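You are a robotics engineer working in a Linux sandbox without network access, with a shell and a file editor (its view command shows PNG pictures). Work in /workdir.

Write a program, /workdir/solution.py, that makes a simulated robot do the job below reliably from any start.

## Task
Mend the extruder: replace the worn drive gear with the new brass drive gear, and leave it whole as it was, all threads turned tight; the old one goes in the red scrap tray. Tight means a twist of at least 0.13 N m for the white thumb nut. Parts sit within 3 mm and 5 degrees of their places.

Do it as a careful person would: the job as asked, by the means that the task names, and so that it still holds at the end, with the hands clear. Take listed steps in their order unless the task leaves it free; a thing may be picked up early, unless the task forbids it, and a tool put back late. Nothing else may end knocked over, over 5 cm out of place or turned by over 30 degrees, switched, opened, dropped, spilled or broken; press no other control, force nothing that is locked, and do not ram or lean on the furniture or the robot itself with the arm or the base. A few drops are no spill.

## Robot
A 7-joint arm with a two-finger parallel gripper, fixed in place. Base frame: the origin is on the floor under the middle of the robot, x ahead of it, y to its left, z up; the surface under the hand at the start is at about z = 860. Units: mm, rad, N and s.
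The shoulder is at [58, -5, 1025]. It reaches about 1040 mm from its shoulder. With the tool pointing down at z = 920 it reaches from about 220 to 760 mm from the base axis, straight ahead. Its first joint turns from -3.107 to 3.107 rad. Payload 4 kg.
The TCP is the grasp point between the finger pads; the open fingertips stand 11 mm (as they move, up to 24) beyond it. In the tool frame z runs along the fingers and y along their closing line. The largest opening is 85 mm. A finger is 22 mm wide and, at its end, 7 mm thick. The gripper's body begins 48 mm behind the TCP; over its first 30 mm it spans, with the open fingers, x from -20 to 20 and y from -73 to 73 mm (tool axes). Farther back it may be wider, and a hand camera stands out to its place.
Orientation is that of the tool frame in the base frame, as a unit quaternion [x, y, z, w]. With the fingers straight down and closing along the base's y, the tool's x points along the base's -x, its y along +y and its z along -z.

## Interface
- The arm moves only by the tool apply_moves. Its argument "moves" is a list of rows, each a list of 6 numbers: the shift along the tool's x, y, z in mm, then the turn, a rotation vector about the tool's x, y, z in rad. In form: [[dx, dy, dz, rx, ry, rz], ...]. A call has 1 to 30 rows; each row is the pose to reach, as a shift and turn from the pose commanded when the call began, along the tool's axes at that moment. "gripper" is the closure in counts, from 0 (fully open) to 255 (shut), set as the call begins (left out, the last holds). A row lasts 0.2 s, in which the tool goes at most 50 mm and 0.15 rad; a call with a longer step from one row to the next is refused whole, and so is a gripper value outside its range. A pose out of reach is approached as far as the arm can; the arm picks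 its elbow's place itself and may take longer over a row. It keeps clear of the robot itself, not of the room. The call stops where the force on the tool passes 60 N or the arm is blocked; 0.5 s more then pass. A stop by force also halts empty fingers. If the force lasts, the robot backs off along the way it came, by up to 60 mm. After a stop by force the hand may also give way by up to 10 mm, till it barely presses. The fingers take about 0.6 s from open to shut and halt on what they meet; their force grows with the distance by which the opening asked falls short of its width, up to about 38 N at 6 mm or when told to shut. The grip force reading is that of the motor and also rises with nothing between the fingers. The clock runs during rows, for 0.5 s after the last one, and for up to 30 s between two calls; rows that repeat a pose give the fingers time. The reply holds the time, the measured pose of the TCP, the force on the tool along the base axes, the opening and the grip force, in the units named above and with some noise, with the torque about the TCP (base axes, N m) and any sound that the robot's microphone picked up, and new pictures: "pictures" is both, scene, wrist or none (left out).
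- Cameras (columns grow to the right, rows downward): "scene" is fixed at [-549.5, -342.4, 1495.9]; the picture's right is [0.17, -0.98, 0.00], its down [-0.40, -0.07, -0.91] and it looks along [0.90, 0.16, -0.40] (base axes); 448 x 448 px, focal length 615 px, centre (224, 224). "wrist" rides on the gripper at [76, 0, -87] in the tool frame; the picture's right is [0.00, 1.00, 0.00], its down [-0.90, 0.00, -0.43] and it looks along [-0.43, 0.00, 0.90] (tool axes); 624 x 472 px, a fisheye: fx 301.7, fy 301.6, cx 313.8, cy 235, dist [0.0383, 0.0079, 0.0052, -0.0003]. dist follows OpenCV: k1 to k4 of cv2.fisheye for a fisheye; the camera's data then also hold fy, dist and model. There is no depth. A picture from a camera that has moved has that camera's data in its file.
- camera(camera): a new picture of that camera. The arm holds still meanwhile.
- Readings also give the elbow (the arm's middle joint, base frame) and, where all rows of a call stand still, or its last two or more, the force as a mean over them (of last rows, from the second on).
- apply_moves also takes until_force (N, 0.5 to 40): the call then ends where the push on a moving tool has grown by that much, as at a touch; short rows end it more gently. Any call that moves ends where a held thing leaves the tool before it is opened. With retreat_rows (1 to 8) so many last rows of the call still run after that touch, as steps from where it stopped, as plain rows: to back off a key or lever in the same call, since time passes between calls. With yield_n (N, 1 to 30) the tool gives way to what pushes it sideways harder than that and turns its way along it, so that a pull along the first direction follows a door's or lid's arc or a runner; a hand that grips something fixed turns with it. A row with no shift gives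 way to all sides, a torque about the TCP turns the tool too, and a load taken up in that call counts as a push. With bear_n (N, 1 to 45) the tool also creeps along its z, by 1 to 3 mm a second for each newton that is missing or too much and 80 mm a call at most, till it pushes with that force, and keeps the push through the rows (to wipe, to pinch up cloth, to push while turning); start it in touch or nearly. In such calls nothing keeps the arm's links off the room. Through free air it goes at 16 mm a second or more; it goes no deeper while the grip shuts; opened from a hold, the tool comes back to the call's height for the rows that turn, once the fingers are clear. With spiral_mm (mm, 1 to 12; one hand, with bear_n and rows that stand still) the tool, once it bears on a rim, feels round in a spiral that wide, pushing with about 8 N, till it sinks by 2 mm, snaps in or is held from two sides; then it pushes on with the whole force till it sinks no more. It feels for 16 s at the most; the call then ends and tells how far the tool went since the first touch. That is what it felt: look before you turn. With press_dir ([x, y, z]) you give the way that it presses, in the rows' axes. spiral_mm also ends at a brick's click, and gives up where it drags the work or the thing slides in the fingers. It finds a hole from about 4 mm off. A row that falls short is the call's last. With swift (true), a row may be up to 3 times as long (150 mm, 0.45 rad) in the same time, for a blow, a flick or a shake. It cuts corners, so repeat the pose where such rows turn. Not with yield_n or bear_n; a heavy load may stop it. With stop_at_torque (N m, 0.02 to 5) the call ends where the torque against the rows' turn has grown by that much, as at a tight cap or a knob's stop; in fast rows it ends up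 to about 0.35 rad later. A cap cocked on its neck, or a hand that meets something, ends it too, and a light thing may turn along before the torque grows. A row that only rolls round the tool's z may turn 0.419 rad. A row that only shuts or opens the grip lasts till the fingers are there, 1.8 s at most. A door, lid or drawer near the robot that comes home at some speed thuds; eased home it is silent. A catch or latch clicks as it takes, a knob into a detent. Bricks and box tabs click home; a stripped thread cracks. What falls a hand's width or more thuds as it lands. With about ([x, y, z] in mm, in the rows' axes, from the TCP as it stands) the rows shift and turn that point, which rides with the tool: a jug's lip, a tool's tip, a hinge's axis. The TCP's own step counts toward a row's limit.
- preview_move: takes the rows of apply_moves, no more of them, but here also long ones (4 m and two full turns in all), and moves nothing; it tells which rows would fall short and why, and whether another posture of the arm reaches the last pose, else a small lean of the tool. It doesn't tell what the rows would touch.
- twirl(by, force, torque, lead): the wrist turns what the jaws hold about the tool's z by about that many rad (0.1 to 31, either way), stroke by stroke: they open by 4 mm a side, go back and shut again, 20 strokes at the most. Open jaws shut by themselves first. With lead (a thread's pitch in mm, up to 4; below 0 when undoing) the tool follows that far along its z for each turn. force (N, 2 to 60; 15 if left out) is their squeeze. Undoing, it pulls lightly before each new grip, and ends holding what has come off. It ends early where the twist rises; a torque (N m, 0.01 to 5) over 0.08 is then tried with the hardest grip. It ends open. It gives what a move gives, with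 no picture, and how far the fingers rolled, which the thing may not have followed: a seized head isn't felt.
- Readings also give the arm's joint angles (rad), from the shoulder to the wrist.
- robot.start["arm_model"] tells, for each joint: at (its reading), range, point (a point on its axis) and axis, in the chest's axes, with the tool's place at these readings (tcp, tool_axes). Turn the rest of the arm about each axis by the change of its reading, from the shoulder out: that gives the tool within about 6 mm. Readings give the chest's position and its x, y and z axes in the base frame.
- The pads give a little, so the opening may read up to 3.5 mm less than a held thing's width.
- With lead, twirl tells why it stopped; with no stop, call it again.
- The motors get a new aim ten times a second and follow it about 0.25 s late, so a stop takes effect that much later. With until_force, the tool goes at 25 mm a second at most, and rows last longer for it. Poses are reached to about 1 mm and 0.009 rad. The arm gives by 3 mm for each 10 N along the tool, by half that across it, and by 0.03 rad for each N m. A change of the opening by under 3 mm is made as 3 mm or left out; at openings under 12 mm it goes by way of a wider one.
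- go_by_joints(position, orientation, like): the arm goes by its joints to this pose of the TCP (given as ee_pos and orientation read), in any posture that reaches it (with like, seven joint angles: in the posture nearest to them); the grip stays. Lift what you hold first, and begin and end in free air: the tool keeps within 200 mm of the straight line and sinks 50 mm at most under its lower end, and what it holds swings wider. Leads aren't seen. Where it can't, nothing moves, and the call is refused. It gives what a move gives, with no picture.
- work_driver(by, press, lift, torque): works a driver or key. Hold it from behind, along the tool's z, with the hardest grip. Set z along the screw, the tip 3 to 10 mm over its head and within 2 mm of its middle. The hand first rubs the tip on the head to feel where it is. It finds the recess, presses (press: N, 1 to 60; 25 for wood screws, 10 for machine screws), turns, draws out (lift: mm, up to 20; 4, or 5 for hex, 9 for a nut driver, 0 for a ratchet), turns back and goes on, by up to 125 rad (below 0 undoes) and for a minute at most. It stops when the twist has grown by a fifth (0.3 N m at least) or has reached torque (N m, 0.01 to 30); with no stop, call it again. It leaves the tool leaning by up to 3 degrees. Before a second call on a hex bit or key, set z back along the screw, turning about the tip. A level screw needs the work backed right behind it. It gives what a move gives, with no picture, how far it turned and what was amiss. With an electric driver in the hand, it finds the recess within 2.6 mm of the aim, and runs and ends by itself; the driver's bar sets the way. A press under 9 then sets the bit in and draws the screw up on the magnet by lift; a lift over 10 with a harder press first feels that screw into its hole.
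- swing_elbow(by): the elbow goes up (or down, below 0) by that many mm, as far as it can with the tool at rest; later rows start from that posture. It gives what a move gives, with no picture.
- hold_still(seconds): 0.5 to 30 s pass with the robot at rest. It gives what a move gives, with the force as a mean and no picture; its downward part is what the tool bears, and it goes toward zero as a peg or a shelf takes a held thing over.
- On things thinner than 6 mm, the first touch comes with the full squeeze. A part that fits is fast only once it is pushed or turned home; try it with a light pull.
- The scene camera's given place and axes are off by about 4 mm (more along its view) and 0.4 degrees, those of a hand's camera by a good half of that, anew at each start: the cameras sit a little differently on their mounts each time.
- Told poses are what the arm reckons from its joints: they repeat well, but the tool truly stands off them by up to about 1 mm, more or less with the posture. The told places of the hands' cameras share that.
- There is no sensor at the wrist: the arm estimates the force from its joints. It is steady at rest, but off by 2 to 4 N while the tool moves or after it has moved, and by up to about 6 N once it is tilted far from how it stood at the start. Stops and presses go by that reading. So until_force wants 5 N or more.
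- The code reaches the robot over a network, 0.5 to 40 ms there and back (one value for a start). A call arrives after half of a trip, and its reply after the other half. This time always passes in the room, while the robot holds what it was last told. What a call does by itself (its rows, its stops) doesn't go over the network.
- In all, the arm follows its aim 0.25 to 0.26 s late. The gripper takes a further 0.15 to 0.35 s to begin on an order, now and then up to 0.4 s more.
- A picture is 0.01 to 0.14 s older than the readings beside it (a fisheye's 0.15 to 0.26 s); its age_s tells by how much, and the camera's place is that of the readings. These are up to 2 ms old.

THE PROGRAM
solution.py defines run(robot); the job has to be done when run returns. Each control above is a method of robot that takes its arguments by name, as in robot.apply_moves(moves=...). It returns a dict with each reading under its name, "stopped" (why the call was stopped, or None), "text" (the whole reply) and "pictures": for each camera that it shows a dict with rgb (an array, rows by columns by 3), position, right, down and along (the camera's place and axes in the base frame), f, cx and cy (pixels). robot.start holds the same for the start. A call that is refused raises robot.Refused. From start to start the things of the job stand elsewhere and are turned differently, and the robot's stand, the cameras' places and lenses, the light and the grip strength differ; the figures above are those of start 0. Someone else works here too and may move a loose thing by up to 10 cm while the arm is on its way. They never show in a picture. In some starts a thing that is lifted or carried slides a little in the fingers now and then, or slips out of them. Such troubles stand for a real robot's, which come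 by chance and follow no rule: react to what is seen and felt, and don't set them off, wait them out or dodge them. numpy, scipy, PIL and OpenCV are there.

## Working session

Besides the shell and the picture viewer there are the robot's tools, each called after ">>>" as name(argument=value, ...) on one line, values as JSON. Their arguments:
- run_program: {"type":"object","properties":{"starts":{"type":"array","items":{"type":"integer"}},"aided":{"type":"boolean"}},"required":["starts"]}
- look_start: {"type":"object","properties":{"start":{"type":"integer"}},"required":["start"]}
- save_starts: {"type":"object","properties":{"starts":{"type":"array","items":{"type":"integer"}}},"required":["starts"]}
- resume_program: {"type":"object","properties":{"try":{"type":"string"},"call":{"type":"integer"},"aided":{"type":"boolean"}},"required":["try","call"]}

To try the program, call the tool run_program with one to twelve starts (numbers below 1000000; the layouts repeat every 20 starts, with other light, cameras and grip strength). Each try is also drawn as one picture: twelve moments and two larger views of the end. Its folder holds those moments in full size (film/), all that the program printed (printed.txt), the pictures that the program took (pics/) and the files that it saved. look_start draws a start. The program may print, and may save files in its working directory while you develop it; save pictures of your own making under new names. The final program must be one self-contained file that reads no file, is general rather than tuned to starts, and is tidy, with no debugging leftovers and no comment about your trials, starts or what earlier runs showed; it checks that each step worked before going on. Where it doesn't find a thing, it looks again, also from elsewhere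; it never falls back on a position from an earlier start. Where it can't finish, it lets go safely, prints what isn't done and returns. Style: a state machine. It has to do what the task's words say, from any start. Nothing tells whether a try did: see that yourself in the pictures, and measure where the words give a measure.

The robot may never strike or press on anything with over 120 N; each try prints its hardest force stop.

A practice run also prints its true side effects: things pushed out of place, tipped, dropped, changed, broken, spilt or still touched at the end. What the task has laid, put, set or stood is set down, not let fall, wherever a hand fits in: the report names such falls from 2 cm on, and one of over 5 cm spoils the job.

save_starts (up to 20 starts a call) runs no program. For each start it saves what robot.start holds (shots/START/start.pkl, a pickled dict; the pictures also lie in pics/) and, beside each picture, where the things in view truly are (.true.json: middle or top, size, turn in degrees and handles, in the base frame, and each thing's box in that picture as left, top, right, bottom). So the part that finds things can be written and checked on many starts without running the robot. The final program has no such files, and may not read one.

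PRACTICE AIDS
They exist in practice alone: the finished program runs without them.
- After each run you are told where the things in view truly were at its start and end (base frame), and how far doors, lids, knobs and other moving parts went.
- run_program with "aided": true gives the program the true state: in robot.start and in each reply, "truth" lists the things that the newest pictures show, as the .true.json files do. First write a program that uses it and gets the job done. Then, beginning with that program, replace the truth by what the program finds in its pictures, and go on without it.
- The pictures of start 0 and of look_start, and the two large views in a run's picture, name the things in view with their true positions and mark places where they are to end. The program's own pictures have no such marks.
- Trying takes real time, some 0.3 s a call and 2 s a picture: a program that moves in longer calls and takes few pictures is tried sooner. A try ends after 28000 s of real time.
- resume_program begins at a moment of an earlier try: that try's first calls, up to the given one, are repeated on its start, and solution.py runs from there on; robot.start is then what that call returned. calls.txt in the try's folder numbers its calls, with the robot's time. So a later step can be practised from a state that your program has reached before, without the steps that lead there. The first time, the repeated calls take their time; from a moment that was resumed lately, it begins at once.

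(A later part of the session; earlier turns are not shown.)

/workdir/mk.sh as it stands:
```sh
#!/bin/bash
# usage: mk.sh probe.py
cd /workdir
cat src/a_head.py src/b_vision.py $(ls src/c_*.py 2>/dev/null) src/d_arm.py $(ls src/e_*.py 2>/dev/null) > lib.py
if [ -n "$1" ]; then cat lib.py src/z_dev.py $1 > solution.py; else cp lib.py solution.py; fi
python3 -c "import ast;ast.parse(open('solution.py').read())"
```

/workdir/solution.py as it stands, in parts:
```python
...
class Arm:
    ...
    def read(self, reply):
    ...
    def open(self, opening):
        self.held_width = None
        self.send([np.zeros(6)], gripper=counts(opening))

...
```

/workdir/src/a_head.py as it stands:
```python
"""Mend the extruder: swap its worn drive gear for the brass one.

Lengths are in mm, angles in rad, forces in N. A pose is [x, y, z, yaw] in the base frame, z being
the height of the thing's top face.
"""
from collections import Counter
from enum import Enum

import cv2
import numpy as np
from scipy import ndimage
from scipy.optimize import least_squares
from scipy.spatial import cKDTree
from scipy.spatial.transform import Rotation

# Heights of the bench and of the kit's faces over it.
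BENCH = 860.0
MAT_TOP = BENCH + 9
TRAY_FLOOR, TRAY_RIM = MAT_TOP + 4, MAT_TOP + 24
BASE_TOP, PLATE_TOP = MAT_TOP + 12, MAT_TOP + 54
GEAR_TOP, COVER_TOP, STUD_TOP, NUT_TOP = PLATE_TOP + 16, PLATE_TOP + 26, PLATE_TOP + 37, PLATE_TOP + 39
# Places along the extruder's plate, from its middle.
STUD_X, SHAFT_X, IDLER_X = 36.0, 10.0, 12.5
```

```bash
cd /workdir && cat src/e_2job.py
```

```text
# ---------------------------------------------------------------- the job

State = Enum("State", "SURVEY CALIBRATE CHOOSE UNSCREW LIFT_OFF PARK SCRAP SEARCH PICK_UP PUT_ON "
                      "SCREW_DOWN TIGHTEN RECOVER INSPECT GIVE_UP END")

CRUISE = NUT_TOP + 40
PITCH = 1.0
TIGHT = 0.13
TWIST_AIM = 0.2
TRIES_PER_PART = 10


class Job:
    """The state machine: each state is the method of its name, and returns the next state."""

    def __init__(self, robot):
        self.robot, self.arm, self.scene = robot, Arm(robot), Scene()
        self.surveys = []
        self.calibrated = self.inspected = False
        self.part = None
        self.grasp = None
        self.troubles = Counter()
        self.last_trouble = None

    def run(self):
        state = State.SURVEY
        while state is not State.END:
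            state = self.step(state)
        self.report()

    def step(self, state):
        try:
            return getattr(self, state.name.lower())()
        except (Trouble, self.robot.Refused) as trouble:
            self.last_trouble = f"{self.part.name if self.part else 'kit'}: {trouble}"
            print(f"{state.name}, {self.last_trouble}")
            self.troubles[self.part] += 1
            if isinstance(trouble, Dropped):
                self.part.mounted, self.part.pose = False, None
                self.lost_at = self.arm.pose
            if state is State.GIVE_UP:
                return State.END
            return State.RECOVER if self.troubles[self.part] < TRIES_PER_PART else State.GIVE_UP

    # ---- moving and looking

    def fly(self, pose, z=CRUISE, opening=None):
        """Over everything to a height above a pose, or as near to that as the arm reaches."""
        arm = self.arm
        goal = within_reach(at_height(pose, max(z, CRUISE)))
        if apart(arm.place, pose) > 8 or abs(wrap(arm.yaw - pose[3])) > 0.1:
            arm.rise_to(CRUISE)
            arm.go(goal, pose[3], **({} if opening is None else {"gripper": counts(opening)}))
        elif opening is not None and abs(arm.opening - opening) > 3:
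            arm.open(opening)
        if abs(arm.place[2] - z) > 2:
            arm.go(within_reach(at_height(pose, z)), pose[3])

    def carry(self, pose):
        """Take the held part to above a pose of the hand, low wherever nothing is in the way."""
        arm, part = self.arm, self.part
        points = np.vstack([hand_underside(part.opening), load_underside(part)])
        low = TRAY_RIM + 8 + part.kind.height + part.depth
        high = NUT_TOP + 8 + part.kind.height + part.depth
        start, first, roll = arm.place, arm.yaw, arm.roll_to(pose[3], pose[:3])
        count = int(max(apart(start, pose) / 8, abs(roll) / 0.08)) + 1
        path = np.linspace(np.r_[start, first], np.r_[pose[:3], first + roll], count + 1)
        needed = np.array([self.scene.lowest(p[:3], p[3], points, 14, part) + 6 for p in path])
        blocked = np.flatnonzero(needed > low)
        legs = [(count, low)]
        if len(blocked):
            legs = [(blocked[0] - 1, low), (min(blocked[-1] + 1, count), max(high, needed.max())), (count, low)]
        reached = -1
        for end, z in legs:
            if end > max(reached, 0) or (end == count > reached):
                if z > arm.place[2]:
                    arm.rise_to(z)
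                elif z < arm.place[2] - 10:
                    arm.go(at_height(arm.place, z))
                arm.go(at_height(path[end], z), path[end][3])
                reached = end

    def held_pose(self):
        return np.r_[outward(self.arm.pose, self.grasp[:3]), self.arm.yaw + self.grasp[3]]

    def look_past_load(self):
        view = self.arm.look()
        if self.arm.held_width:
            view.mask(self.part.kind.solid(self.held_pose()))
        return view

    def locate_extruder(self):
        """Measure the extruder's pose by its plate, from above; look wider if it isn't there."""
        scene = self.scene
        ahead = 70 if self.arm.held_width else 20
        for z, aside in ((CRUISE, 0), (CRUISE + 60, 0), (CRUISE, 0), (CRUISE + 90, -50), (CRUISE, 0), (CRUISE, 0)):
            self.fly(scene.on_body(ahead, z, aside), z, None if self.arm.held_width else 46)
            view = self.look_past_load()
            pose, share = fit([view], PLATE_SHAPE, scene.body)
            if share > 0.6:
                moved, scene.body = apart(pose, scene.body), pose
                if z == CRUISE and moved < 10:
                    return view
                continue
            kind, top = (COVER, COVER_TOP) if scene.cover.mounted else (PLATE, PLATE_TOP)
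            for guess in kind.guesses([view], scene.on_body(0, top), 200, scene.over_board, count=1):
                scene.body = np.r_[at_height(guess, PLATE_TOP), pose[3] + wrap(guess[3] - pose[3], np.pi)]
        raise Trouble("the extruder isn't to be seen")

    def height_over_seat(self, part):
        """How far the part stands above its seat, as seen from close by; None if it isn't there."""
        seat = self.scene.seat(part)
        self.fly(seat, NUT_TOP + 34 if part.kind is NUT else NUT_TOP + 24)
        view = self.arm.look()
        body, share = fit([view], PLATE_SHAPE, self.scene.body)
        if share > 0.6:
            self.scene.body = body
        starts = [self.scene.seat(part) + [0, 0, height, 0] for height in (0, 5, 10)]
        pose = max((fit([view], part.kind.shape, start, SINKING) for start in starts), key=lambda f: f[1])[0]
        found = part.kind.best([view], [pose])
        return pose[2] - part.seat_top if found is not None and apart(found, pose) < 2 else None

    def close_on(self, pose, yaw):
        """Come down round the part at a pose and grip it."""
        arm, part = self.arm, self.part
        z = pose[2] + part.depth
        arm.settle(at_height(pose, pose[2] + 28), yaw)
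        if arm.feel_to(z) and arm.place[2] > z + 2.5:
            raise Trouble("the fingers met something on the way down")
        arm.grip(part.kind.width)
        self.grasp = np.r_[inward(arm.pose, pose[:3]) * [1, 0, 1], wrap(pose[3] - arm.yaw)]

    def draw_off(self, z):
        """Lift the held part off its stud or shaft, without taking the extruder along."""
        if self.arm.feel_to(z, force=8.0) and self.arm.place[2] < z - 4:
            self.arm.open(self.part.opening)
            raise Trouble("it doesn't come off")
        self.part.mounted = False

    def set_down(self, floor):
        """Lower the held part till it stands on a level face, and let go."""
        arm, part = self.arm, self.part
        z = floor + part.kind.height - self.grasp[2]
        touched = arm.feel_to(z - 4)
        if touched and arm.place[2] > z + 7:
            self.scene.clutter = np.vstack([self.scene.clutter, at_height(arm.place, floor)])
            raise Trouble("something is in the way under it")
        part.pose = np.r_[at_height(self.held_pose(), floor + part.kind.height), self.held_pose()[3]]
        self.lost_at = part.pose
        arm.open(part.kind.width + 10)
        arm.rise_to(part.pose[2] + 45)
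        part.pose = part.kind.find([arm.look()], part.pose, 10)
        if part.pose is None:
            raise Trouble("it isn't where it was set down")

    # ---- the states

    def survey(self):
        """Find the board, and on it the extruder."""
        arm, scene = self.arm, self.scene
        views = []
        for bearing in np.radians([-22, -45, 5]):
            arm.rise_to(1200)
            arm.swing_to(at_height(SHOULDER + 450 * heading(bearing), 1200), bearing - 2.0)
            views.append(arm.look())
            for guess in MAT.guesses(views, at_height(arm.place, MAT_TOP), 480, count=1):
                away = np.cos(guess[3] + np.pi / 2 - azimuth(guess)) > 0
                scene.board = fit(views, MAT_SHAPE, guess + [0, 0, 0, 0 if away else np.pi])[0]
                self.surveys = views[:]
                for x in (220, 40, -140):
                    arm.go(within_reach(scene.on_board(x, -20, 1110)), scene.board[3])
                    self.surveys.append(arm.look())
                centre = scene.on_board(0, 0, COVER_TOP - COVER.height / 2)
                for cover in COVER.guesses(self.surveys[-2:], centre, 330, scene.over_board, count=1):
                    yaw = scene.board[3] + wrap(cover[3] - scene.board[3], np.pi)
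                    scene.body = np.r_[at_height(cover, PLATE_TOP), yaw]
                    return State.CALIBRATE
        raise Trouble("the kit isn't to be seen")

    def calibrate(self):
        """Learn how the camera sits on the hand, then place the rest of the kit."""
        arm, scene = self.arm, self.scene
        self.fly(scene.on_body(0, 0), CRUISE + 55)
        views = [arm.look()]
        scene.body, share = fit(views, PLATE_SHAPE, scene.body, reaches=(12, 8, 5, 3, 2))
        middle = azimuth(scene.body) + np.pi
        for yaw in (scene.body[3], middle + 2.3, middle + 0.8, middle - 0.8, middle - 2.3):
            arm.go(at_height(scene.body, CRUISE), yaw)
            views.append(arm.look())
        mount, body, share = solve_mount(views, scene.body)
        if share < 0.55:
            raise Trouble("the extruder doesn't look as it should")
        arm.mount, scene.body = mount, body
        for view in self.surveys:
            view.correct(mount)
        board = MAT.guesses(self.surveys, scene.board, 400, count=1)[0]
        board[3] = scene.board[3] + wrap(board[3] - scene.board[3], np.pi)
        scene.board = fit(self.surveys, MAT_SHAPE, board)[0]
        views = self.surveys[-3:]
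        scene.tray = TRAY.find(views, scene.on_board(0, 0, TRAY_RIM), 300, lambda p: scene.over_board(p, 45))
        scene.brass.pose = scene.find_loose(scene.brass, views, scene.board, 300)
        if scene.tray is None or scene.brass.pose is None:
            raise Trouble("the tray or the brass gear isn't to be seen")
        scene.note_clutter(self.surveys)
        self.calibrated = True
        return State.CHOOSE

    def next_part(self):
        scene = self.scene
        for part in scene.parts:
            if not part.mounted and not part.finished and (part.pose is None or part.pose[2] > PLATE_TOP):
                return part
        if not scene.worn.finished:
            return next((part for part in scene.parts if part.mounted), scene.worn)
        return next((part for part in (scene.brass, scene.cover, *scene.nuts) if not part.finished), None)

    def destination(self):
        """Where the held part goes: it is parked unless all that lies under it is in place."""
        scene, part = self.scene, self.part
        if part is scene.worn:
            return State.SCRAP
        order = [scene.worn, scene.brass, scene.cover, *scene.nuts]
        return State.PUT_ON if all(p.finished for p in order[:order.index(part)]) else State.PARK

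    def choose(self):
        self.part = part = self.next_part()
        if part is None:
            return State.INSPECT
        if not part.mounted:
            return State.SEARCH if part.pose is None else State.PICK_UP
        if part.kind is NUT:
            return State.SCREW_DOWN if self.scene.cover.finished else State.UNSCREW
        return State.LIFT_OFF

    def unscrew(self):
        arm, nut = self.arm, self.part
        self.locate_extruder()
        seat = self.scene.seat(nut)
        self.fly(seat, CRUISE, nut.opening)
        self.close_on(seat, seat[3])
        for _ in range(4):
            if "come off" in arm.twirl(by=-31, force=20 + 20 * min(self.troubles[nut], 2), lead=-PITCH):
                arm.grip(nut.kind.width)
                self.draw_off(STUD_TOP + 5 + nut.kind.height + nut.depth)
                return self.destination()
        raise Trouble("it doesn't leave its thread")

    def lift_off(self):
        scene, part = self.scene, self.part
        view = self.locate_extruder()
        if part.seat_x is None:
            idlers = [tint_at(view, redness, outward(scene.on_body(side * IDLER_X, GEAR_TOP - 5), ring(6.8)[0])).mean()
                      for side in (-1, 1)]
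            if abs(idlers[0] - idlers[1]) < 0.1:
                raise Trouble("it can't be told from the idler")
            scene.worn.seat_x = scene.brass.seat_x = SHAFT_X if idlers[0] > idlers[1] else -SHAFT_X
        seat = scene.seat(part)
        self.fly(seat, CRUISE, part.opening)
        self.close_on(seat, seat[3])
        self.draw_off((STUD_TOP if part is scene.cover else GEAR_TOP + 2) + 4 + part.kind.height + part.depth)
        return self.destination()

    def park(self):
        pose = self.scene.parking_place(self.part)
        self.carry(pose)
        self.set_down(MAT_TOP)
        return State.CHOOSE

    def scrap(self):
        scene = self.scene
        for z in (TRAY_RIM + 60, CRUISE + 60, TRAY_RIM + 60, CRUISE + 100, TRAY_RIM + 60):
            self.carry(scene.tray)
            self.arm.go(within_reach(at_height(scene.tray, z)))
            tray = TRAY.find([self.look_past_load()], scene.tray, 130, lambda p: scene.over_board(p, 45))
            if tray is not None:
                moved, scene.tray = apart(tray, scene.tray), tray
                if moved < 6:
                    self.arm.go(at_height(tray, TRAY_RIM + 30), tray[3])
                    self.set_down(TRAY_FLOOR)
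                    self.part.finished = True
                    return State.CHOOSE
        raise Trouble("the tray isn't to be seen")

    def search(self):
        """Look for a part where it was lost, then all along the board."""
        scene, part = self.scene, self.part
        x, y, _ = inward(scene.board, self.lost_at[:3])
        lookouts = [(x + 25, y, CRUISE, 0), (x - 25, y, CRUISE + 50, np.pi)]
        lookouts += [(x, y, CRUISE + 60, 0) for y in (-50, 40) for x in (-170, -20, 130, 280)]
        for x, y, z, turn in lookouts:
            lookout = scene.on_board(x, np.clip(y, -90, 60), z) + [0, 0, 0, turn]
            self.fly(lookout, z, 70)
            part.pose = scene.find_loose(part, [self.arm.look()], np.r_[lookout[:3], self.lost_at[3]], 160)
            if part.pose is not None:
                return State.CHOOSE
        raise Trouble("it isn't to be seen")

    def pick_up(self):
        arm, scene, part = self.arm, self.scene, self.part
        turns = np.radians([0, -30, 30, -60, 60, -90, 90, -120, 120, -150, 150, 180])
        yaws = scene.board[3] + turns if part.kind.round else [part.pose[3], part.pose[3] + np.pi]
        hand = hand_underside(part.opening)
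        for _ in range(5):
            yaw = scene.grasp_yaw(part, yaws)
            z = max(part.pose[2] + 32, scene.lowest(part.pose[:3], yaw, hand, 10, part) + 6)
            self.fly(np.r_[part.pose[:3], yaw], z, part.opening)
            view = arm.look()
            self.lost_at, part.pose = part.pose, scene.find_loose(part, [view], part.pose, 30)
            if part.pose is None:
                return State.SEARCH
            if apart(part.pose, arm.place) < 8:
                break
        if part is scene.brass:
            part.pose[3] = scene.body[3] + wrap(hexagon_yaw(view, part.pose)[0] - scene.body[3], np.pi / 3)
            yaws = part.pose[3] + np.radians([0, -60, 60, -120, 120, 180])
        elif part is scene.cover:
            yaws = [part.pose[3], part.pose[3] + np.pi]
        yaw = scene.grasp_yaw(part, yaws)
        if abs(wrap(yaw - arm.yaw)) > 0.6:
            self.fly(np.r_[part.pose[:3], yaw], CRUISE)
        self.close_on(part.pose, yaw)
        view = arm.look()
        pose = part.kind.best([view], [self.held_pose()])
        if pose is not None:
            if part is scene.brass:
                pose[3] = arm.yaw + wrap(hexagon_yaw(view, pose)[0] - arm.yaw, np.pi / 3)
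            self.grasp = np.r_[inward(arm.pose, pose[:3]), wrap(pose[3] - arm.yaw)]
        if part.kind is NUT:
            self.grasp[3] = 0.0
        part.pose = None
        return self.destination()

    def aim(self):
        """The pose of the hand at which the held part is in its seat."""
        seat = self.scene.seat(self.part)
        yaw = seat[3] - self.grasp[3]
        return np.r_[seat[:3] - turned(self.grasp[:3], yaw), yaw]

    def put_on(self):
        arm, scene, part = self.arm, self.scene, self.part
        entry = (GEAR_TOP + 2 if part is scene.brass else STUD_TOP) + part.kind.height - part.seat_top
        home = entry - 4.7 if part.kind is NUT else 0.0
        self.carry(self.aim())
        for attempt in range(3):
            arm.go(self.aim() + [0, 0, entry + 6, 0], self.aim()[3])
            view = arm.look()
            pose, share = fit([view], part.kind.shape, self.held_pose(), SINKING, reaches=(12, 8, 5, 3, 2))
            if share < 0.45:
                raise Trouble("it has shifted in the fingers")
            self.grasp[2] = pose[2] - arm.place[2]
            view.mask(part.kind.solid(pose))
            body, share = fit([view], PLATE_SHAPE, scene.body)
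            if attempt or share < 0.55 or apart(body, scene.body) > 1.2:
                self.locate_extruder()
                self.fly(self.aim(), self.aim()[2] + entry + 6)
            aim = self.aim()
            arm.settle(aim + [0, 0, entry + 3, 0], aim[3])
            arm.feel_to(aim[2] + home - 3)
            if arm.place[2] > aim[2] + home + 2:
                arm.send([np.zeros(6)] * 2, bear_n=8, spiral_mm=2 + attempt)
            if arm.place[2] > aim[2] + home + 2 and part is scene.brass:
                arm.roll(np.radians([2, 4, 6, 3, 0, -3, -6, -3, 0]), bear_n=8)
            if arm.place[2] < aim[2] + home + 2:
                break
            arm.feel_to(aim[2] + entry + 4, force=8.0)
        else:
            raise Trouble("it doesn't go on")
        part.mounted = True
        if part.kind is NUT:
            return State.SCREW_DOWN
        arm.open(part.opening)
        self.check_seated(part)
        part.finished = True
        return State.CHOOSE

    def check_seated(self, part):
        height = self.height_over_seat(part)
        if height is None:
            part.mounted, part.pose, self.lost_at = False, None, self.scene.seat(part)
            raise Trouble("it isn't in its seat")
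        if abs(height) > 2.2:
            raise Trouble(f"it stands {height:.1f} mm over its seat")

    def screw_down(self):
        arm, nut = self.arm, self.part
        if not arm.held_width:
            self.locate_extruder()
            seat = self.scene.seat(nut) + [0, 0, max(self.height_over_seat(nut) or 0.0, 0.0), 0]
            self.fly(seat, CRUISE, nut.opening)
            self.close_on(seat, seat[3])
        for _ in range(2):
            if "stopped" in arm.twirl(by=31, force=20, torque=TWIST_AIM, lead=PITCH):
                break
        arm.open(nut.opening)
        arm.rise_to(CRUISE)
        self.locate_extruder()
        self.check_seated(nut)
        return State.TIGHTEN

    def tighten(self):
        """Measure the twist that the nut resists with, turning on in small steps till it is enough."""
        arm, nut = self.arm, self.part
        idle, twists = [], []
        for _ in range(8):
            arm.roll([-0.035])
            idle.append(arm.twist)
        self.close_on(self.scene.seat(nut), arm.yaw)
        for _ in range(10):
            arm.roll([0.035])
            twists.append(arm.twist - np.mean(idle))
            if len(twists) >= 4 and np.mean(twists[-4:]) > TWIST_AIM:
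                break
        arm.open(nut.opening)
        arm.rise_to(CRUISE)
        twist = np.convolve(twists, np.full(4, 0.25), "valid").max()
        if twist < TIGHT:
            raise Trouble(f"it resists with only {twist:.2f} N m")
        print(f"{nut.name}: tight at {twist:.2f} N m")
        nut.finished = True
        return State.CHOOSE

    def recover(self):
        """Get the hand free: a held part goes on the mat, and all is looked at anew."""
        if not self.calibrated:
            return State.SURVEY
        if self.arm.held_width:
            return State.PARK
        self.arm.open(max(self.arm.opening, self.part.opening if self.part else 40))
        self.arm.rise_to(CRUISE)
        return State.CHOOSE

    def inspect(self):
        scene = self.scene
        self.locate_extruder()
        for self.part in (scene.cover, *scene.nuts):
            self.part.finished = False
            self.check_seated(self.part)
            self.part.finished = True
        self.fly(scene.on_body(0, 0), CRUISE + 70)
        self.inspected = True
        return State.END

    def give_up(self):
        arm = self.arm
        if arm.held_width:
            self.park()
        arm.open(max(arm.opening, 40))
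        arm.rise_to(CRUISE)
        return State.END

    def report(self):
        scene = self.scene
        aims = [(scene.worn, "in the scrap tray"), (scene.brass, "on the shaft"), (scene.cover, "back on")]
        aims += [(nut, "back on and tight") for nut in scene.nuts]
        for part, aim in aims:
            if not part.finished:
                print(f"Not done: the {part.name} isn't {aim}.")
        print("The extruder is mended." if self.inspected else f"Gave up. {self.last_trouble}")


def run(robot):
    Job(robot).run()
```

```bash
cd /workdir && cat src/z_dev.py dev.py tl.py dbg.py show.py; tail -5 solution.py
```

```text
# ======== DEV ONLY
import pickle, time, sys
LOG=open('log.txt','w')
np.set_printoptions(precision=2,suppress=True,linewidth=200)
def log(*a): print(*a,file=LOG,flush=True)
class Proxy:
    def __init__(s,r): s._r=r; s.start=r.start; s.Refused=r.Refused; s.n=0; s.last=r.start; s.truth=r.start.get('truth'); s.mount=lambda:np.zeros(6); s.tag=''
    def tr(s,*names):
        for t in s.truth or []:
            if any(n in t['name'] for n in names): log('   T',t['name'],t.get('centre'),t.get('yaw'),t.get('tilt'),t.get('foot_top_z'))
    def T(s,name): return [np.array([*t['centre'][:2],t['foot_top_z'][1],np.radians(t['yaw'])]) for t in s.truth if t['name']==name]
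    def __getattr__(s,name):
        f=getattr(s._r,name)
        def call(**kw):
            try: r=f(**kw)
            except s.Refused as e:
                log('REFUSED',name,e); raise
            s.n+=1
            o={k:v for k,v in kw.items() if k!='moves'}
            if 'moves' in kw: o['n']=len(kw['moves']); o['end']=[round(x,2) for x in kw['moves'][-1]]
            if name=='camera':
                d=dict(r['pictures'][kw['camera']]); s.truth=r.get('truth')
                d.update(ee_pos=s.last['ee_pos'],orientation=s.last['orientation'],truth=s.truth,grip_width=s.last['grip_width'],mount=s.mount())
                pickle.dump(d,open('%03d.pkl'%s.n,'wb')); log('#%d picture'%s.n); return r
            if 'ee_pos' not in r: log('#%d'%s.n,name,r['text'][:300].replace('\n',' ; ')); return r
            s.last=r
            e=(Rotation.from_quat(r['orientation'])*FINGERS_DOWN.inv()).as_euler('ZYX')
            L=[l for l in r['text'].split('\n') if not l.startswith(('chest','elbow','orientation','joint','t:','ee_pos','force','mean f','ft_t','grip_'))]
            log('#%d'%s.n,name.replace('apply_moves','mv').replace('hold_still','hold'),str(o).replace("'",'').replace(' ','') if name!='hold_still' else '','| t',r['t'],'p',r['ee_pos'],'ypr',np.degrees(e).round(1),'F',r.get('mean force',r['force']),'Tz',r['ft_torque'][2],'w',r['grip_width'],r['grip_force'],'q37',r['joint angles'][2],r['joint angles'][6],' ; '.join(L))
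            return r
        return call
def P(p): return None if p is None else np.r_[p[:3],np.degrees(p[3])].round(1)
_fit=fit
def fit(views,shape,pose,*a,**k):
    p,q=_fit(views,shape,pose,*a,**k)
    if sys._getframe(1).f_code.co_name not in ('<genexpr>',): log('   fit',sys._getframe(1).f_code.co_name,P(pose),'->',P(p),round(q,2))
    return p,q
_print=print
def print(*a):
    log('PRINT',*a)
    _print(*a)
class DevJob(Job):
    def step(s,state):
        log('STATE',state.name,s.part.name if s.part else '','t',s.robot.last['t'],'call',s.robot.n,'grasp',P(s.grasp),'pose',P(s.part.pose) if s.part else '','body',P(s.scene.body))
        d=dict(s.__dict__); d.pop('robot'); a=dict(d.pop('arm').__dict__); a.pop('robot')
        if state is State.CHOOSE and s.surveys: s.surveys=[]; d['surveys']=[]
        if not s.surveys:
            pickle.dump(freeze(s,state),open('state_%03d.pkl'%s.robot.n,'wb'))
        return super().step(state)
    def height_over_seat(s,part):
        h=super().height_over_seat(part); log('   height',part.name,h); return h
def freeze(s,state):
    sc=s.scene
    return dict(state=state.name,mount=s.arm.mount,held=s.arm.held_width,grasp=s.grasp,lost=getattr(s,'lost_at',None),part=sc.parts.index(s.part) if s.part else None,
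      scene={k:getattr(sc,k) for k in('board','body','tray','clutter')},parts=[{k:v for k,v in p.__dict__.items() if k in('seat_x','mounted','pose','finished')} for p in sc.parts])
def thaw(s,d):
    s.arm.mount=np.array(d['mount']); s.arm.held_width=d['held']; s.grasp=d['grasp']; s.lost_at=d['lost']; s.calibrated=True
    s.scene.__dict__.update(d['scene'])
    for p,x in zip(s.scene.parts,d['parts']): p.__dict__.update(x)
    s.part=None if d['part'] is None else s.scene.parts[d['part']]
    return State[d['state']]
RESUME=None
STOP=None
def run(robot):
    r=Proxy(robot); j=DevJob(r); r.mount=lambda:j.arm.mount
    state=thaw(j,pickle.loads(RESUME)) if RESUME else State.SURVEY
    while state is not State.END:
        if STOP and STOP(j,state): return
        state=j.step(state)
    j.report()
from lib import *
from dbg import *
import pickle,glob
np.set_printoptions(precision=2,suppress=True,linewidth=200)
def L(f,mount=None):
    x=pickle.load(open(f,'rb')); 
    v=View(x,x.get('mount',np.zeros(6)) if mount is None else mount,np.array(x['ee_pos']),Rotation.from_quat(x['orientation']),x['grip_width'] if x['grip_width'] is not None else 85.); v.truth=x['truth']; return v
def T(v,name):
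    return [np.array([*t['centre'][:2],t['foot_top_z'][1],np.radians(t['yaw'])]) for t in v.truth if t['name']==name]
def pics(d): return sorted(glob.glob(d+'/[0-9][0-9][0-9].pkl'))
def P(p): return np.r_[p[:3],np.degrees(p[3])].round(1)
def over(v,shape,p,half=100,s=2):
    m=Match(v,shape,p,2)
    import copy
    u=copy.copy(v); u.rgb=v.rgb*(0.6+0.4*v.clear[...,None])+40*(1-v.clear[...,None])
    return zoom(u,p[:3],half,s,[(v.project(outward(p,m.points)),(0,0,255)),(m.found[m.weight>.25],(255,255,0))])
import numpy as np,cv2
from PIL import Image
def zoom(v,c,half=36,s=5,pts=(),gain=1):
    u=np.round(v.project(c)).astype(int)
    im=cv2.copyMakeBorder(np.clip(v.rgb*gain,0,255).astype(np.uint8),200,200,200,200,0)[u[1]-half+200:u[1]+half+200,u[0]-half+200:u[0]+half+200]
    im=cv2.resize(im,None,fx=s,fy=s,interpolation=cv2.INTER_CUBIC)
    for P,col in pts:
        for p in np.reshape(P,(-1,2)):
            q=((p-(u-half)+0.5)*s-0.5)
            cv2.circle(im,tuple(int(round(x)) for x in q),1,col,-1)
    return im
def grid(ims,cols,out='v/a.png'):
    ims=list(ims); ims+= [ims[0]*0]*(-len(ims)%cols)
    Image.fromarray(np.vstack([np.hstack(ims[i:i+cols]) for i in range(0,len(ims),cols)]).astype(np.uint8)).save(out)
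import pickle,sys,numpy as np
from PIL import Image, ImageDraw
def ld(p):
    if p.endswith('.pkl'): return pickle.load(open(p,'rb'))['rgb']
    return np.array(Image.open(p).convert('RGB'))
def sheet(items,cols=2,out='v/a.png',box=None,s=1,labels=True):
    ims=[]
    for it in items:
        b=box
        if isinstance(it,tuple): it,b=it
        im=Image.fromarray(ld(it) if isinstance(it,str) else it)
        if b: im=im.crop(b)
        im=im.resize((int(im.width*s),int(im.height*s)),Image.BICUBIC)
        if labels and isinstance(it,str): ImageDraw.Draw(im).text((3,3),it[-34:],fill=(255,255,0))
        ims.append(im)
    w=max(i.width for i in ims);h=max(i.height for i in ims)
    rows=-(-len(ims)//cols)
    S=Image.new('RGB',(w*cols,h*rows))
    for k,i in enumerate(ims): S.paste(i,(k%cols*w,k//cols*h))
    S.save(out)
    while state is not State.END:
        if STOP and STOP(j,state): return
        state=j.step(state)
    j.report()
STOP=lambda j,s:s is State.UNSCREW
```

View /workdir/start0/pics/000_scene.png

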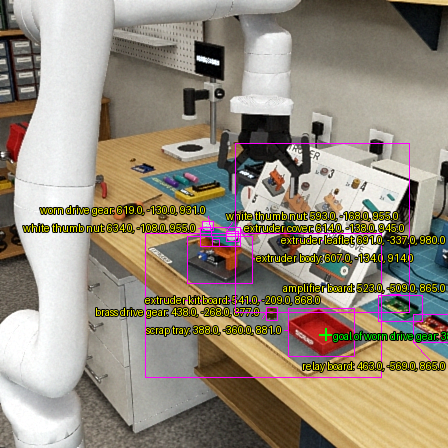

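```bash
cd /workdir && python3 - <<'E'
import re
p='src/e_2job.py'; s=open(p).read()
s=s.replace("        self.grasp = None\n        self.troubles","        self.grasp = None\n        self.lost_at = None\n        self.troubles")
open(p,'w').write(s)
E
./mk.sh dev.py; echo 'STOP=lambda j,s:s is State.UNSCREW' >> solution.py; cat shots/0/pics/*scene*.true.json | head -c 3000
```

```text
{"time_s": 0.0, "things": [{"name": "extruder body", "centre": [607.0, -134.0, 914.0], "size": [120.0, 100.0, 91.0], "yaw": -125.0, "tilt": 0, "foot_top_z": [869.0, 960.0], "box": [187, 236, 252, 283]}, {"name": "brass drive gear", "centre": [438.0, -268.0, 877.0], "size": [20.0, 20.0, 16.0], "yaw": -135.0, "tilt": 0, "foot_top_z": [869.0, 885.0], "box": [266, 307, 277, 320]}, {"name": "extruder cover", "centre": [614.0, -138.0, 945.0], "size": [94.0, 34.0, 8.0], "yaw": -125.0, "tilt": 0, "foot_top_z": [941.0, 949.0], "box": [200, 227, 240, 246]}, {"name": "white thumb nut", "centre": [634.0, -108.0, 955.0], "size": [23.0, 23.0, 13.0], "yaw": -125.0, "tilt": 0, "foot_top_z": [949.0, 962.0], "box": [202, 221, 213, 230]}, {"name": "white thumb nut", "centre": [593.0, -168.0, 955.0], "size": [23.0, 23.0, 13.0], "yaw": -125.0, "tilt": 0, "foot_top_z": [949.0, 962.0], "box": [226, 231, 238, 241]}, {"name": "worn drive gear", "centre": [619.0, -130.0, 931.0], "size": [20.0, 20.0, 16.0], "yaw": -125.0, "tilt": 0, "foot_top_z": [923.0, 939.0], "box": [212, 239, 219, 246]}, {"name": "red scrap tray", "top": [388.0, -360.0, 873.0], "size": [82.0, 66.0], "yaw": -135.0}, {"name": "scrap tray", "centre": [388.0, -360.0, 881.0], "size": [90.0, 75.0, 24.0], "yaw": -135.0, "tilt": 0, "foot_top_z": [869.0, 893.0], "box": [288, 308, 354, 356]}, {"name": "extruder kit board", "centre": [541.0, -209.0, 868.0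], "size": [560.0, 180.0, 17.0], "yaw": -135.0, "tilt": 0, "foot_top_z": [860.0, 877.0], "box": [145, 233, 381, 377]}, {"name": "extruder leaflet", "centre": [691.0, -337.0, 980.0], "size": [380.0, 178.0, 239.0], "yaw": -135.0, "tilt": 0, "foot_top_z": [860.0, 1099.0], "box": [235, 143, 409, 312]}, {"name": "amplifier board", "centre": [523.0, -509.0, 865.0], "size": [66.0, 50.0, 11.0], "yaw": -135.0, "tilt": 0, "foot_top_z": [860.0, 871.0], "box": [378, 295, 422, 321]}, {"name": "relay board", "centre": [463.0, -569.0, 865.0], "size": [66.0, 50.0, 11.0], "yaw": -135.0, "tilt": 0, "foot_top_z": [860.0, 871.0], "box": [413, 314, 448, 342]}]}
```

>>> run_program(starts=[0,1,4,10], aided=true)

```text
start 0: the program crashed; ended at 0 s after 0 calls; force stops 0; side effects: none; picture: runs/013_start0/film.png
truly, at the start (base frame, mm): extruder body middle [607.0, -134.0, 914.0], turned -125.0 degrees; brass drive gear middle [438.0, -268.0, 877.0], turned -135.0 degrees; extruder cover middle [614.0, -138.0, 945.0], turned -125.0 degrees; white thumb nut middle [634.0, -108.0, 955.0], turned -125.0 degrees; white thumb nut middle [593.0, -168.0, 955.0], turned -125.0 degrees; worn drive gear middle [619.0, -130.0, 931.0], turned -125.0 degrees; red scrap tray top [388.0, -360.0, 873.0], turned -135.0 degrees; scrap tray middle [388.0, -360.0, 881.0], turned -135.0 degrees; extruder kit board middle [541.0, -209.0, 868.0], turned -135.0 degrees; extruder leaflet middle [691.0, -337.0, 980.0], turned -135.0 degrees; amplifier board middle [523.0, -509.0, 865.0], turned -135.0 degrees; relay board middle [463.0, -569.0, 865.0], turned -135.0 degrees
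truly, at the end (base frame, mm): extruder body middle [607.0, -134.0, 914.0], turned -125.0 degrees; brass drive gear middle [438.0, -268.0, 877.0], turned -135.0 degrees; extruder cover middle [614.0, -138.0, 945.0], turned -125.0 degrees; white thumb nut middle [634.0, -108.0, 955.0], turned -125.0 degrees; white thumb nut middle [593.0, -168.0, 955.0], turned -125.0 degrees; worn drive gear middle [619.0, -130.0, 931.0], turned -125.0 degrees; red scrap tray top [388.0, -360.0, 873.0], turned -135.0 degrees; scrap tray middle [388.0, -360.0, 881.0], turned -135.0 degrees; extruder kit board middle [541.0, -209.0, 868.0], turned -135.0 degrees; extruder leaflet middle [691.0, -337.0, 980.0], turned -135.0 degrees; amplifier board middle [523.0, -509.0, 865.0], turned -135.0 degrees; relay board middle [463.0, -569.0, 865.0], turned -135.0 degrees
Traceback (most recent call last):
  File "solution.py", line 1264, in run
    state=j.step(state)
  File "solution.py", line 1239, in step
    log('STATE',state.name,s.part.name if s.part else '','t',s.robot.last['t'],'call',s.robot.n,'grasp',P(s.grasp),'pose',P(s.part.pose) if s.part else '','body',P(s.scene.body))
    ~~~^^^^^^^^^^^^^^^^^^^^^^^^^^^^^^^^^^^^^^^^^^^^^^^^^^^^^^^^^^^^^^^^^^^^^^^^^^^^^^^^^^^^^^^^^^^^^^^^^^^^^^^^^^^^^^^^^^^^^^^^^^^^^^^^^^^^^^^^^^^^^^^^^^^^^^^^^^^^^^^^^^^^^^^^^^^
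  File "solution.py", line 1200, in log
    def log(*a): print(*a,file=LOG,flush=True)
                 ~~~~~^^^^^^^^^^^^^^^^^^^^^^^^
TypeError: print() got an unexpected keyword argument 'file'

start 1: the program crashed; ended at 0 s after 0 calls; force stops 0; side effects: none; picture: runs/013_start1/film.png
truly, at the start (base frame, mm): extruder body middle [461.0, -266.0, 914.0], turned -145.0 degrees; brass drive gear middle [376.0, -315.0, 877.0], turned -135.0 degrees; idler bearing middle [455.0, -280.0, 931.0], turned -145.0 degrees; extruder cover middle [466.0, -273.0, 945.0], turned -145.0 degrees; white thumb nut middle [495.0, -252.0, 955.0], turned -145.0 degrees; white thumb nut middle [436.0, -293.0, 955.0], turned -145.0 degrees; worn drive gear middle [474.0, -267.0, 931.0], turned -145.0 degrees; red scrap tray top [327.0, -408.0, 873.0], turned -135.0 degrees; extruder kit board middle [478.0, -255.0, 868.0], turned -135.0 degrees; extruder leaflet middle [612.0, -399.0, 980.0], turned -135.0 degrees; potentiometer middle [835.0, -97.0, 873.0], turned -35.0 degrees
truly, at the end (base frame, mm): extruder body middle [461.0, -266.0, 914.0], turned -145.0 degrees; brass drive gear middle [376.0, -315.0, 877.0], turned -135.0 degrees; idler bearing middle [455.0, -280.0, 931.0], turned -145.0 degrees; extruder cover middle [466.0, -273.0, 945.0], turned -145.0 degrees; white thumb nut middle [495.0, -252.0, 955.0], turned -145.0 degrees; white thumb nut middle [436.0, -293.0, 955.0], turned -145.0 degrees; worn drive gear middle [474.0, -267.0, 931.0], turned -145.0 degrees; red scrap tray top [327.0, -408.0, 873.0], turned -135.0 degrees; extruder kit board middle [478.0, -255.0, 868.0], turned -135.0 degrees; extruder leaflet middle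 [612.0, -399.0, 980.0], turned -135.0 degrees; potentiometer middle [835.0, -97.0, 873.0], turned -35.0 degrees
Traceback (most recent call last):
  File "solution.py", line 1264, in run
    state=j.step(state)
  File "solution.py", line 1239, in step
    log('STATE',state.name,s.part.name if s.part else '','t',s.robot.last['t'],'call',s.robot.n,'grasp',P(s.grasp),'pose',P(s.part.pose) if s.part else '','body',P(s.scene.body))
    ~~~^^^^^^^^^^^^^^^^^^^^^^^^^^^^^^^^^^^^^^^^^^^^^^^^^^^^^^^^^^^^^^^^^^^^^^^^^^^^^^^^^^^^^^^^^^^^^^^^^^^^^^^^^^^^^^^^^^^^^^^^^^^^^^^^^^^^^^^^^^^^^^^^^^^^^^^^^^^^^^^^^^^^^^^^^^^
  File "solution.py", line 1200, in log
    def log(*a): print(*a,file=LOG,flush=True)
                 ~~~~~^^^^^^^^^^^^^^^^^^^^^^^^
TypeError: print() got an unexpected keyword argument 'file'

start 4: the program crashed; ended at 0 s after 0 calls; force stops 0; side effects: none; picture: runs/013_start4/film.png
truly, at the start (base frame, mm): extruder body middle [640.0, -252.0, 914.0], turned -143.0 degrees; brass drive gear middle [455.0, -373.0, 877.0], turned -137.0 degrees; idler bearing middle [634.0, -266.0, 931.0], turned -143.0 degrees; extruder cover middle [644.0, -258.0, 945.0], turned -143.0 degrees; white thumb nut middle [673.0, -237.0, 955.0], turned -143.0 degrees; white thumb nut middle [615.0, -280.0, 955.0], turned -143.0 degrees; worn drive gear middle [652.0, -252.0, 931.0], turned -143.0 degrees; red scrap tray top [403.0, -463.0, 873.0], turned -137.0 degrees; scrap tray middle [403.0, -463.0, 881.0], turned -137.0 degrees; extruder kit board middle [559.0, -315.0, 868.0], turned -137.0 degrees
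truly, at the end (base frame, mm): extruder body middle [640.0, -252.0, 914.0], turned -143.0 degrees; brass drive gear middle [455.0, -373.0, 877.0], turned -137.0 degrees; idler bearing middle [634.0, -266.0, 931.0], turned -143.0 degrees; extruder cover middle [644.0, -258.0, 945.0], turned -143.0 degrees; white thumb nut middle [673.0, -237.0, 955.0], turned -143.0 degrees; white thumb nut middle [615.0, -280.0, 955.0], turned -143.0 degrees; worn drive gear middle [652.0, -252.0, 931.0], turned -143.0 degrees; red scrap tray top [403.0, -463.0, 873.0], turned -137.0 degrees; scrap tray middle [403.0, -463.0, 881.0], turned -137.0 degrees; extruder kit board middle [559.0, -315.0, 868.0], turned -137.0 degrees
Traceback (most recent call last):
  File "solution.py", line 1264, in run
    state=j.step(state)
  File "solution.py", line 1239, in step
    log('STATE',state.name,s.part.name if s.part else '','t',s.robot.last['t'],'call',s.robot.n,'grasp',P(s.grasp),'pose',P(s.part.pose) if s.part else '','body',P(s.scene.body))
    ~~~^^^^^^^^^^^^^^^^^^^^^^^^^^^^^^^^^^^^^^^^^^^^^^^^^^^^^^^^^^^^^^^^^^^^^^^^^^^^^^^^^^^^^^^^^^^^^^^^^^^^^^^^^^^^^^^^^^^^^^^^^^^^^^^^^^^^^^^^^^^^^^^^^^^^^^^^^^^^^^^^^^^^^^^^^^^
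  File "solution.py", line 1200, in log
    def log(*a): print(*a,file=LOG,flush=True)
                 ~~~~~^^^^^^^^^^^^^^^^^^^^^^^^
TypeError: print() got an unexpected keyword argument 'file'

start 10: the program crashed; ended at 0 s after 0 calls; force stops 0; side effects: none; picture: runs/013_start10/film.png
truly, at the start (base frame, mm): extruder body middle [375.0, -219.0, 914.0], turned -125.0 degrees; brass drive gear middle [242.0, -302.0, 877.0], turned -135.0 degrees; idler bearing middle [374.0, -233.0, 931.0], turned -125.0 degrees; extruder cover middle [382.0, -223.0, 945.0], turned -125.0 degrees; white thumb nut middle [402.0, -194.0, 955.0], turned -125.0 degrees; white thumb nut middle [361.0, -253.0, 955.0], turned -125.0 degrees; worn drive gear middle [387.0, -215.0, 931.0], turned -125.0 degrees; red scrap tray top [192.0, -393.0, 873.0], turned -135.0 degrees; scrap tray middle [192.0, -393.0, 881.0], turned -135.0 degrees; extruder kit board middle [345.0, -242.0, 868.0], turned -135.0 degrees; amplifier board middle [347.0, -544.0, 865.0], turned -135.0 degrees; relay board middle [287.0, -604.0, 865.0], turned -135.0 degrees; terminal block middle [212.0, -658.0, 867.0], turned 25.0 degrees; extruder leaflet middle [514.0, -372.0, 980.0], turned -135.0 degrees
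truly, at the end (base frame, mm): extruder body middle [375.0, -219.0, 914.0], turned -125.0 degrees; brass drive gear middle [242.0, -302.0, 877.0], turned -135.0 degrees; idler bearing middle [374.0, -233.0, 931.0], turned -125.0 degrees; extruder cover middle [382.0, -223.0, 945.0], turned -125.0 degrees; white thumb nut middle [402.0, -194.0, 955.0], turned -125.0 degrees; white thumb nut middle [361.0, -253.0, 955.0], turned -125.0 degrees; worn drive gear middle [387.0, -215.0, 931.0], turned -125.0 degrees; red scrap tray top [192.0, -393.0, 873.0], turned -135.0 degrees; scrap tray middle [192.0, -393.0, 881.0], turned -135.0 degrees; extruder kit board middle [345.0, -242.0, 868.0], turned -135.0 degrees; amplifier board middle [347.0, -544.0, 865.0], turned -135.0 degrees; relay board middle [287.0, -604.0, 865.0], turned -135.0 degrees; terminal block middle [212.0, -658.0, 867.0], turned 25.0 degrees; extruder leaflet middle [514.0, -372.0, 980.0], turned -135.0 degrees
Traceback (most recent call last):
  File "solution.py", line 1264, in run
    state=j.step(state)
  File "solution.py", line 1239, in step
    log('STATE',state.name,s.part.name if s.part else '','t',s.robot.last['t'],'call',s.robot.n,'grasp',P(s.grasp),'pose',P(s.part.pose) if s.part else '','body',P(s.scene.body))
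    ~~~^^^^^^^^^^^^^^^^^^^^^^^^^^^^^^^^^^^^^^^^^^^^^^^^^^^^^^^^^^^^^^^^^^^^^^^^^^^^^^^^^^^^^^^^^^^^^^^^^^^^^^^^^^^^^^^^^^^^^^^^^^^^^^^^^^^^^^^^^^^^^^^^^^^^^^^^^^^^^^^^^^^^^^^^^^^
  File "solution.py", line 1200, in log
    def log(*a): print(*a,file=LOG,flush=True)
                 ~~~~~^^^^^^^^^^^^^^^^^^^^^^^^
TypeError: print() got an unexpected keyword argument 'file'
```

```bash
cd /workdir && sed -i 's/^def log(\*a): print(\*a,file=LOG,flush=True)/import builtins\ndef log(*a): builtins.print(*a,file=LOG,flush=True)/' src/z_dev.py && ./mk.sh dev.py; echo 'STOP=lambda j,s:s is State.UNSCREW' >> solution.py; pip list 2>/dev/null | grep -i -E "flake|lint|numba|torch|scikit"
```

```text
(no output)
```

>>> run_program(starts=[1], aided=true)

```text
start 1: the program ran to its end; ended at 489 s after 311 calls; force stops 0; side effects: none; picture: runs/014_start1/film.png
truly, at the start (base frame, mm): extruder body middle [461.0, -266.0, 914.0], turned -145.0 degrees; brass drive gear middle [376.0, -315.0, 877.0], turned -135.0 degrees; idler bearing middle [455.0, -280.0, 931.0], turned -145.0 degrees; extruder cover middle [466.0, -273.0, 945.0], turned -145.0 degrees; white thumb nut middle [495.0, -252.0, 955.0], turned -145.0 degrees; white thumb nut middle [436.0, -293.0, 955.0], turned -145.0 degrees; worn drive gear middle [474.0, -267.0, 931.0], turned -145.0 degrees; red scrap tray top [327.0, -408.0, 873.0], turned -135.0 degrees; extruder kit board middle [478.0, -255.0, 868.0], turned -135.0 degrees; extruder leaflet middle [612.0, -399.0, 980.0], turned -135.0 degrees; potentiometer middle [835.0, -97.0, 873.0], turned -35.0 degrees
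truly, at the end (base frame, mm): extruder body middle [461.0, -266.0, 914.0], turned -145.0 degrees; brass drive gear middle [376.0, -315.0, 877.0], turned -135.0 degrees; idler bearing middle [455.0, -280.0, 931.0], turned -145.0 degrees; extruder cover middle [466.0, -273.0, 945.0], turned -145.0 degrees; white thumb nut middle [495.0, -252.0, 955.0], turned -145.0 degrees; white thumb nut middle [436.0, -293.0, 955.0], turned -145.0 degrees; worn drive gear middle [474.0, -267.0, 931.0], turned -145.0 degrees; red scrap tray top [327.0, -408.0, 873.0], turned -135.0 degrees; extruder kit board middle [478.0, -255.0, 868.0], turned -135.0 degrees; extruder leaflet middle [612.0, -399.0, 980.0], turned -135.0 degrees; scrap tray middle [327.0, -408.0, 881.0], turned -135.0 degrees; amplifier board middle [453.0, -580.0, 865.0], turned -135.0 degrees; relay board middle [393.0, -640.0, 865.0], turned -135.0 degrees; iron lead middle [564.0, -649.0, 867.0]
truly, parts that move: motor test stand flywheel turns from 0 (shut) to 360 (open) degrees: -0 at the start, -0 to -0 on the way, -0 at the end
CALIBRATE, kit: the tray or the brass gear isn't to be seen
CALIBRATE, kit: the tray or the brass gear isn't to be seen
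CALIBRATE, kit: the tray or the brass gear isn't to be seen
CALIBRATE, kit: the tray or the brass gear isn't to be seen
CALIBRATE, kit: the tray or the brass gear isn't to be seen
CALIBRATE, kit: the tray or the brass gear isn't to be seen
CALIBRATE, kit: the tray or the brass gear isn't to be seen
CALIBRATE, kit: the tray or the brass gear isn't to be seen
CALIBRATE, kit: the tray or the brass gear isn't to be seen
CALIBRATE, kit: the tray or the brass gear isn't to be seen
Not done: the worn gear isn't in the scrap tray.
Not done: the brass gear isn't on the shaft.
Not done: the cover isn't back on.
Not done: the first thumb nut isn't back on and tight.
Not done: the second thumb nut isn't back on and tight.
Gave up. kit: the tray or the brass gear isn't to be seen
```

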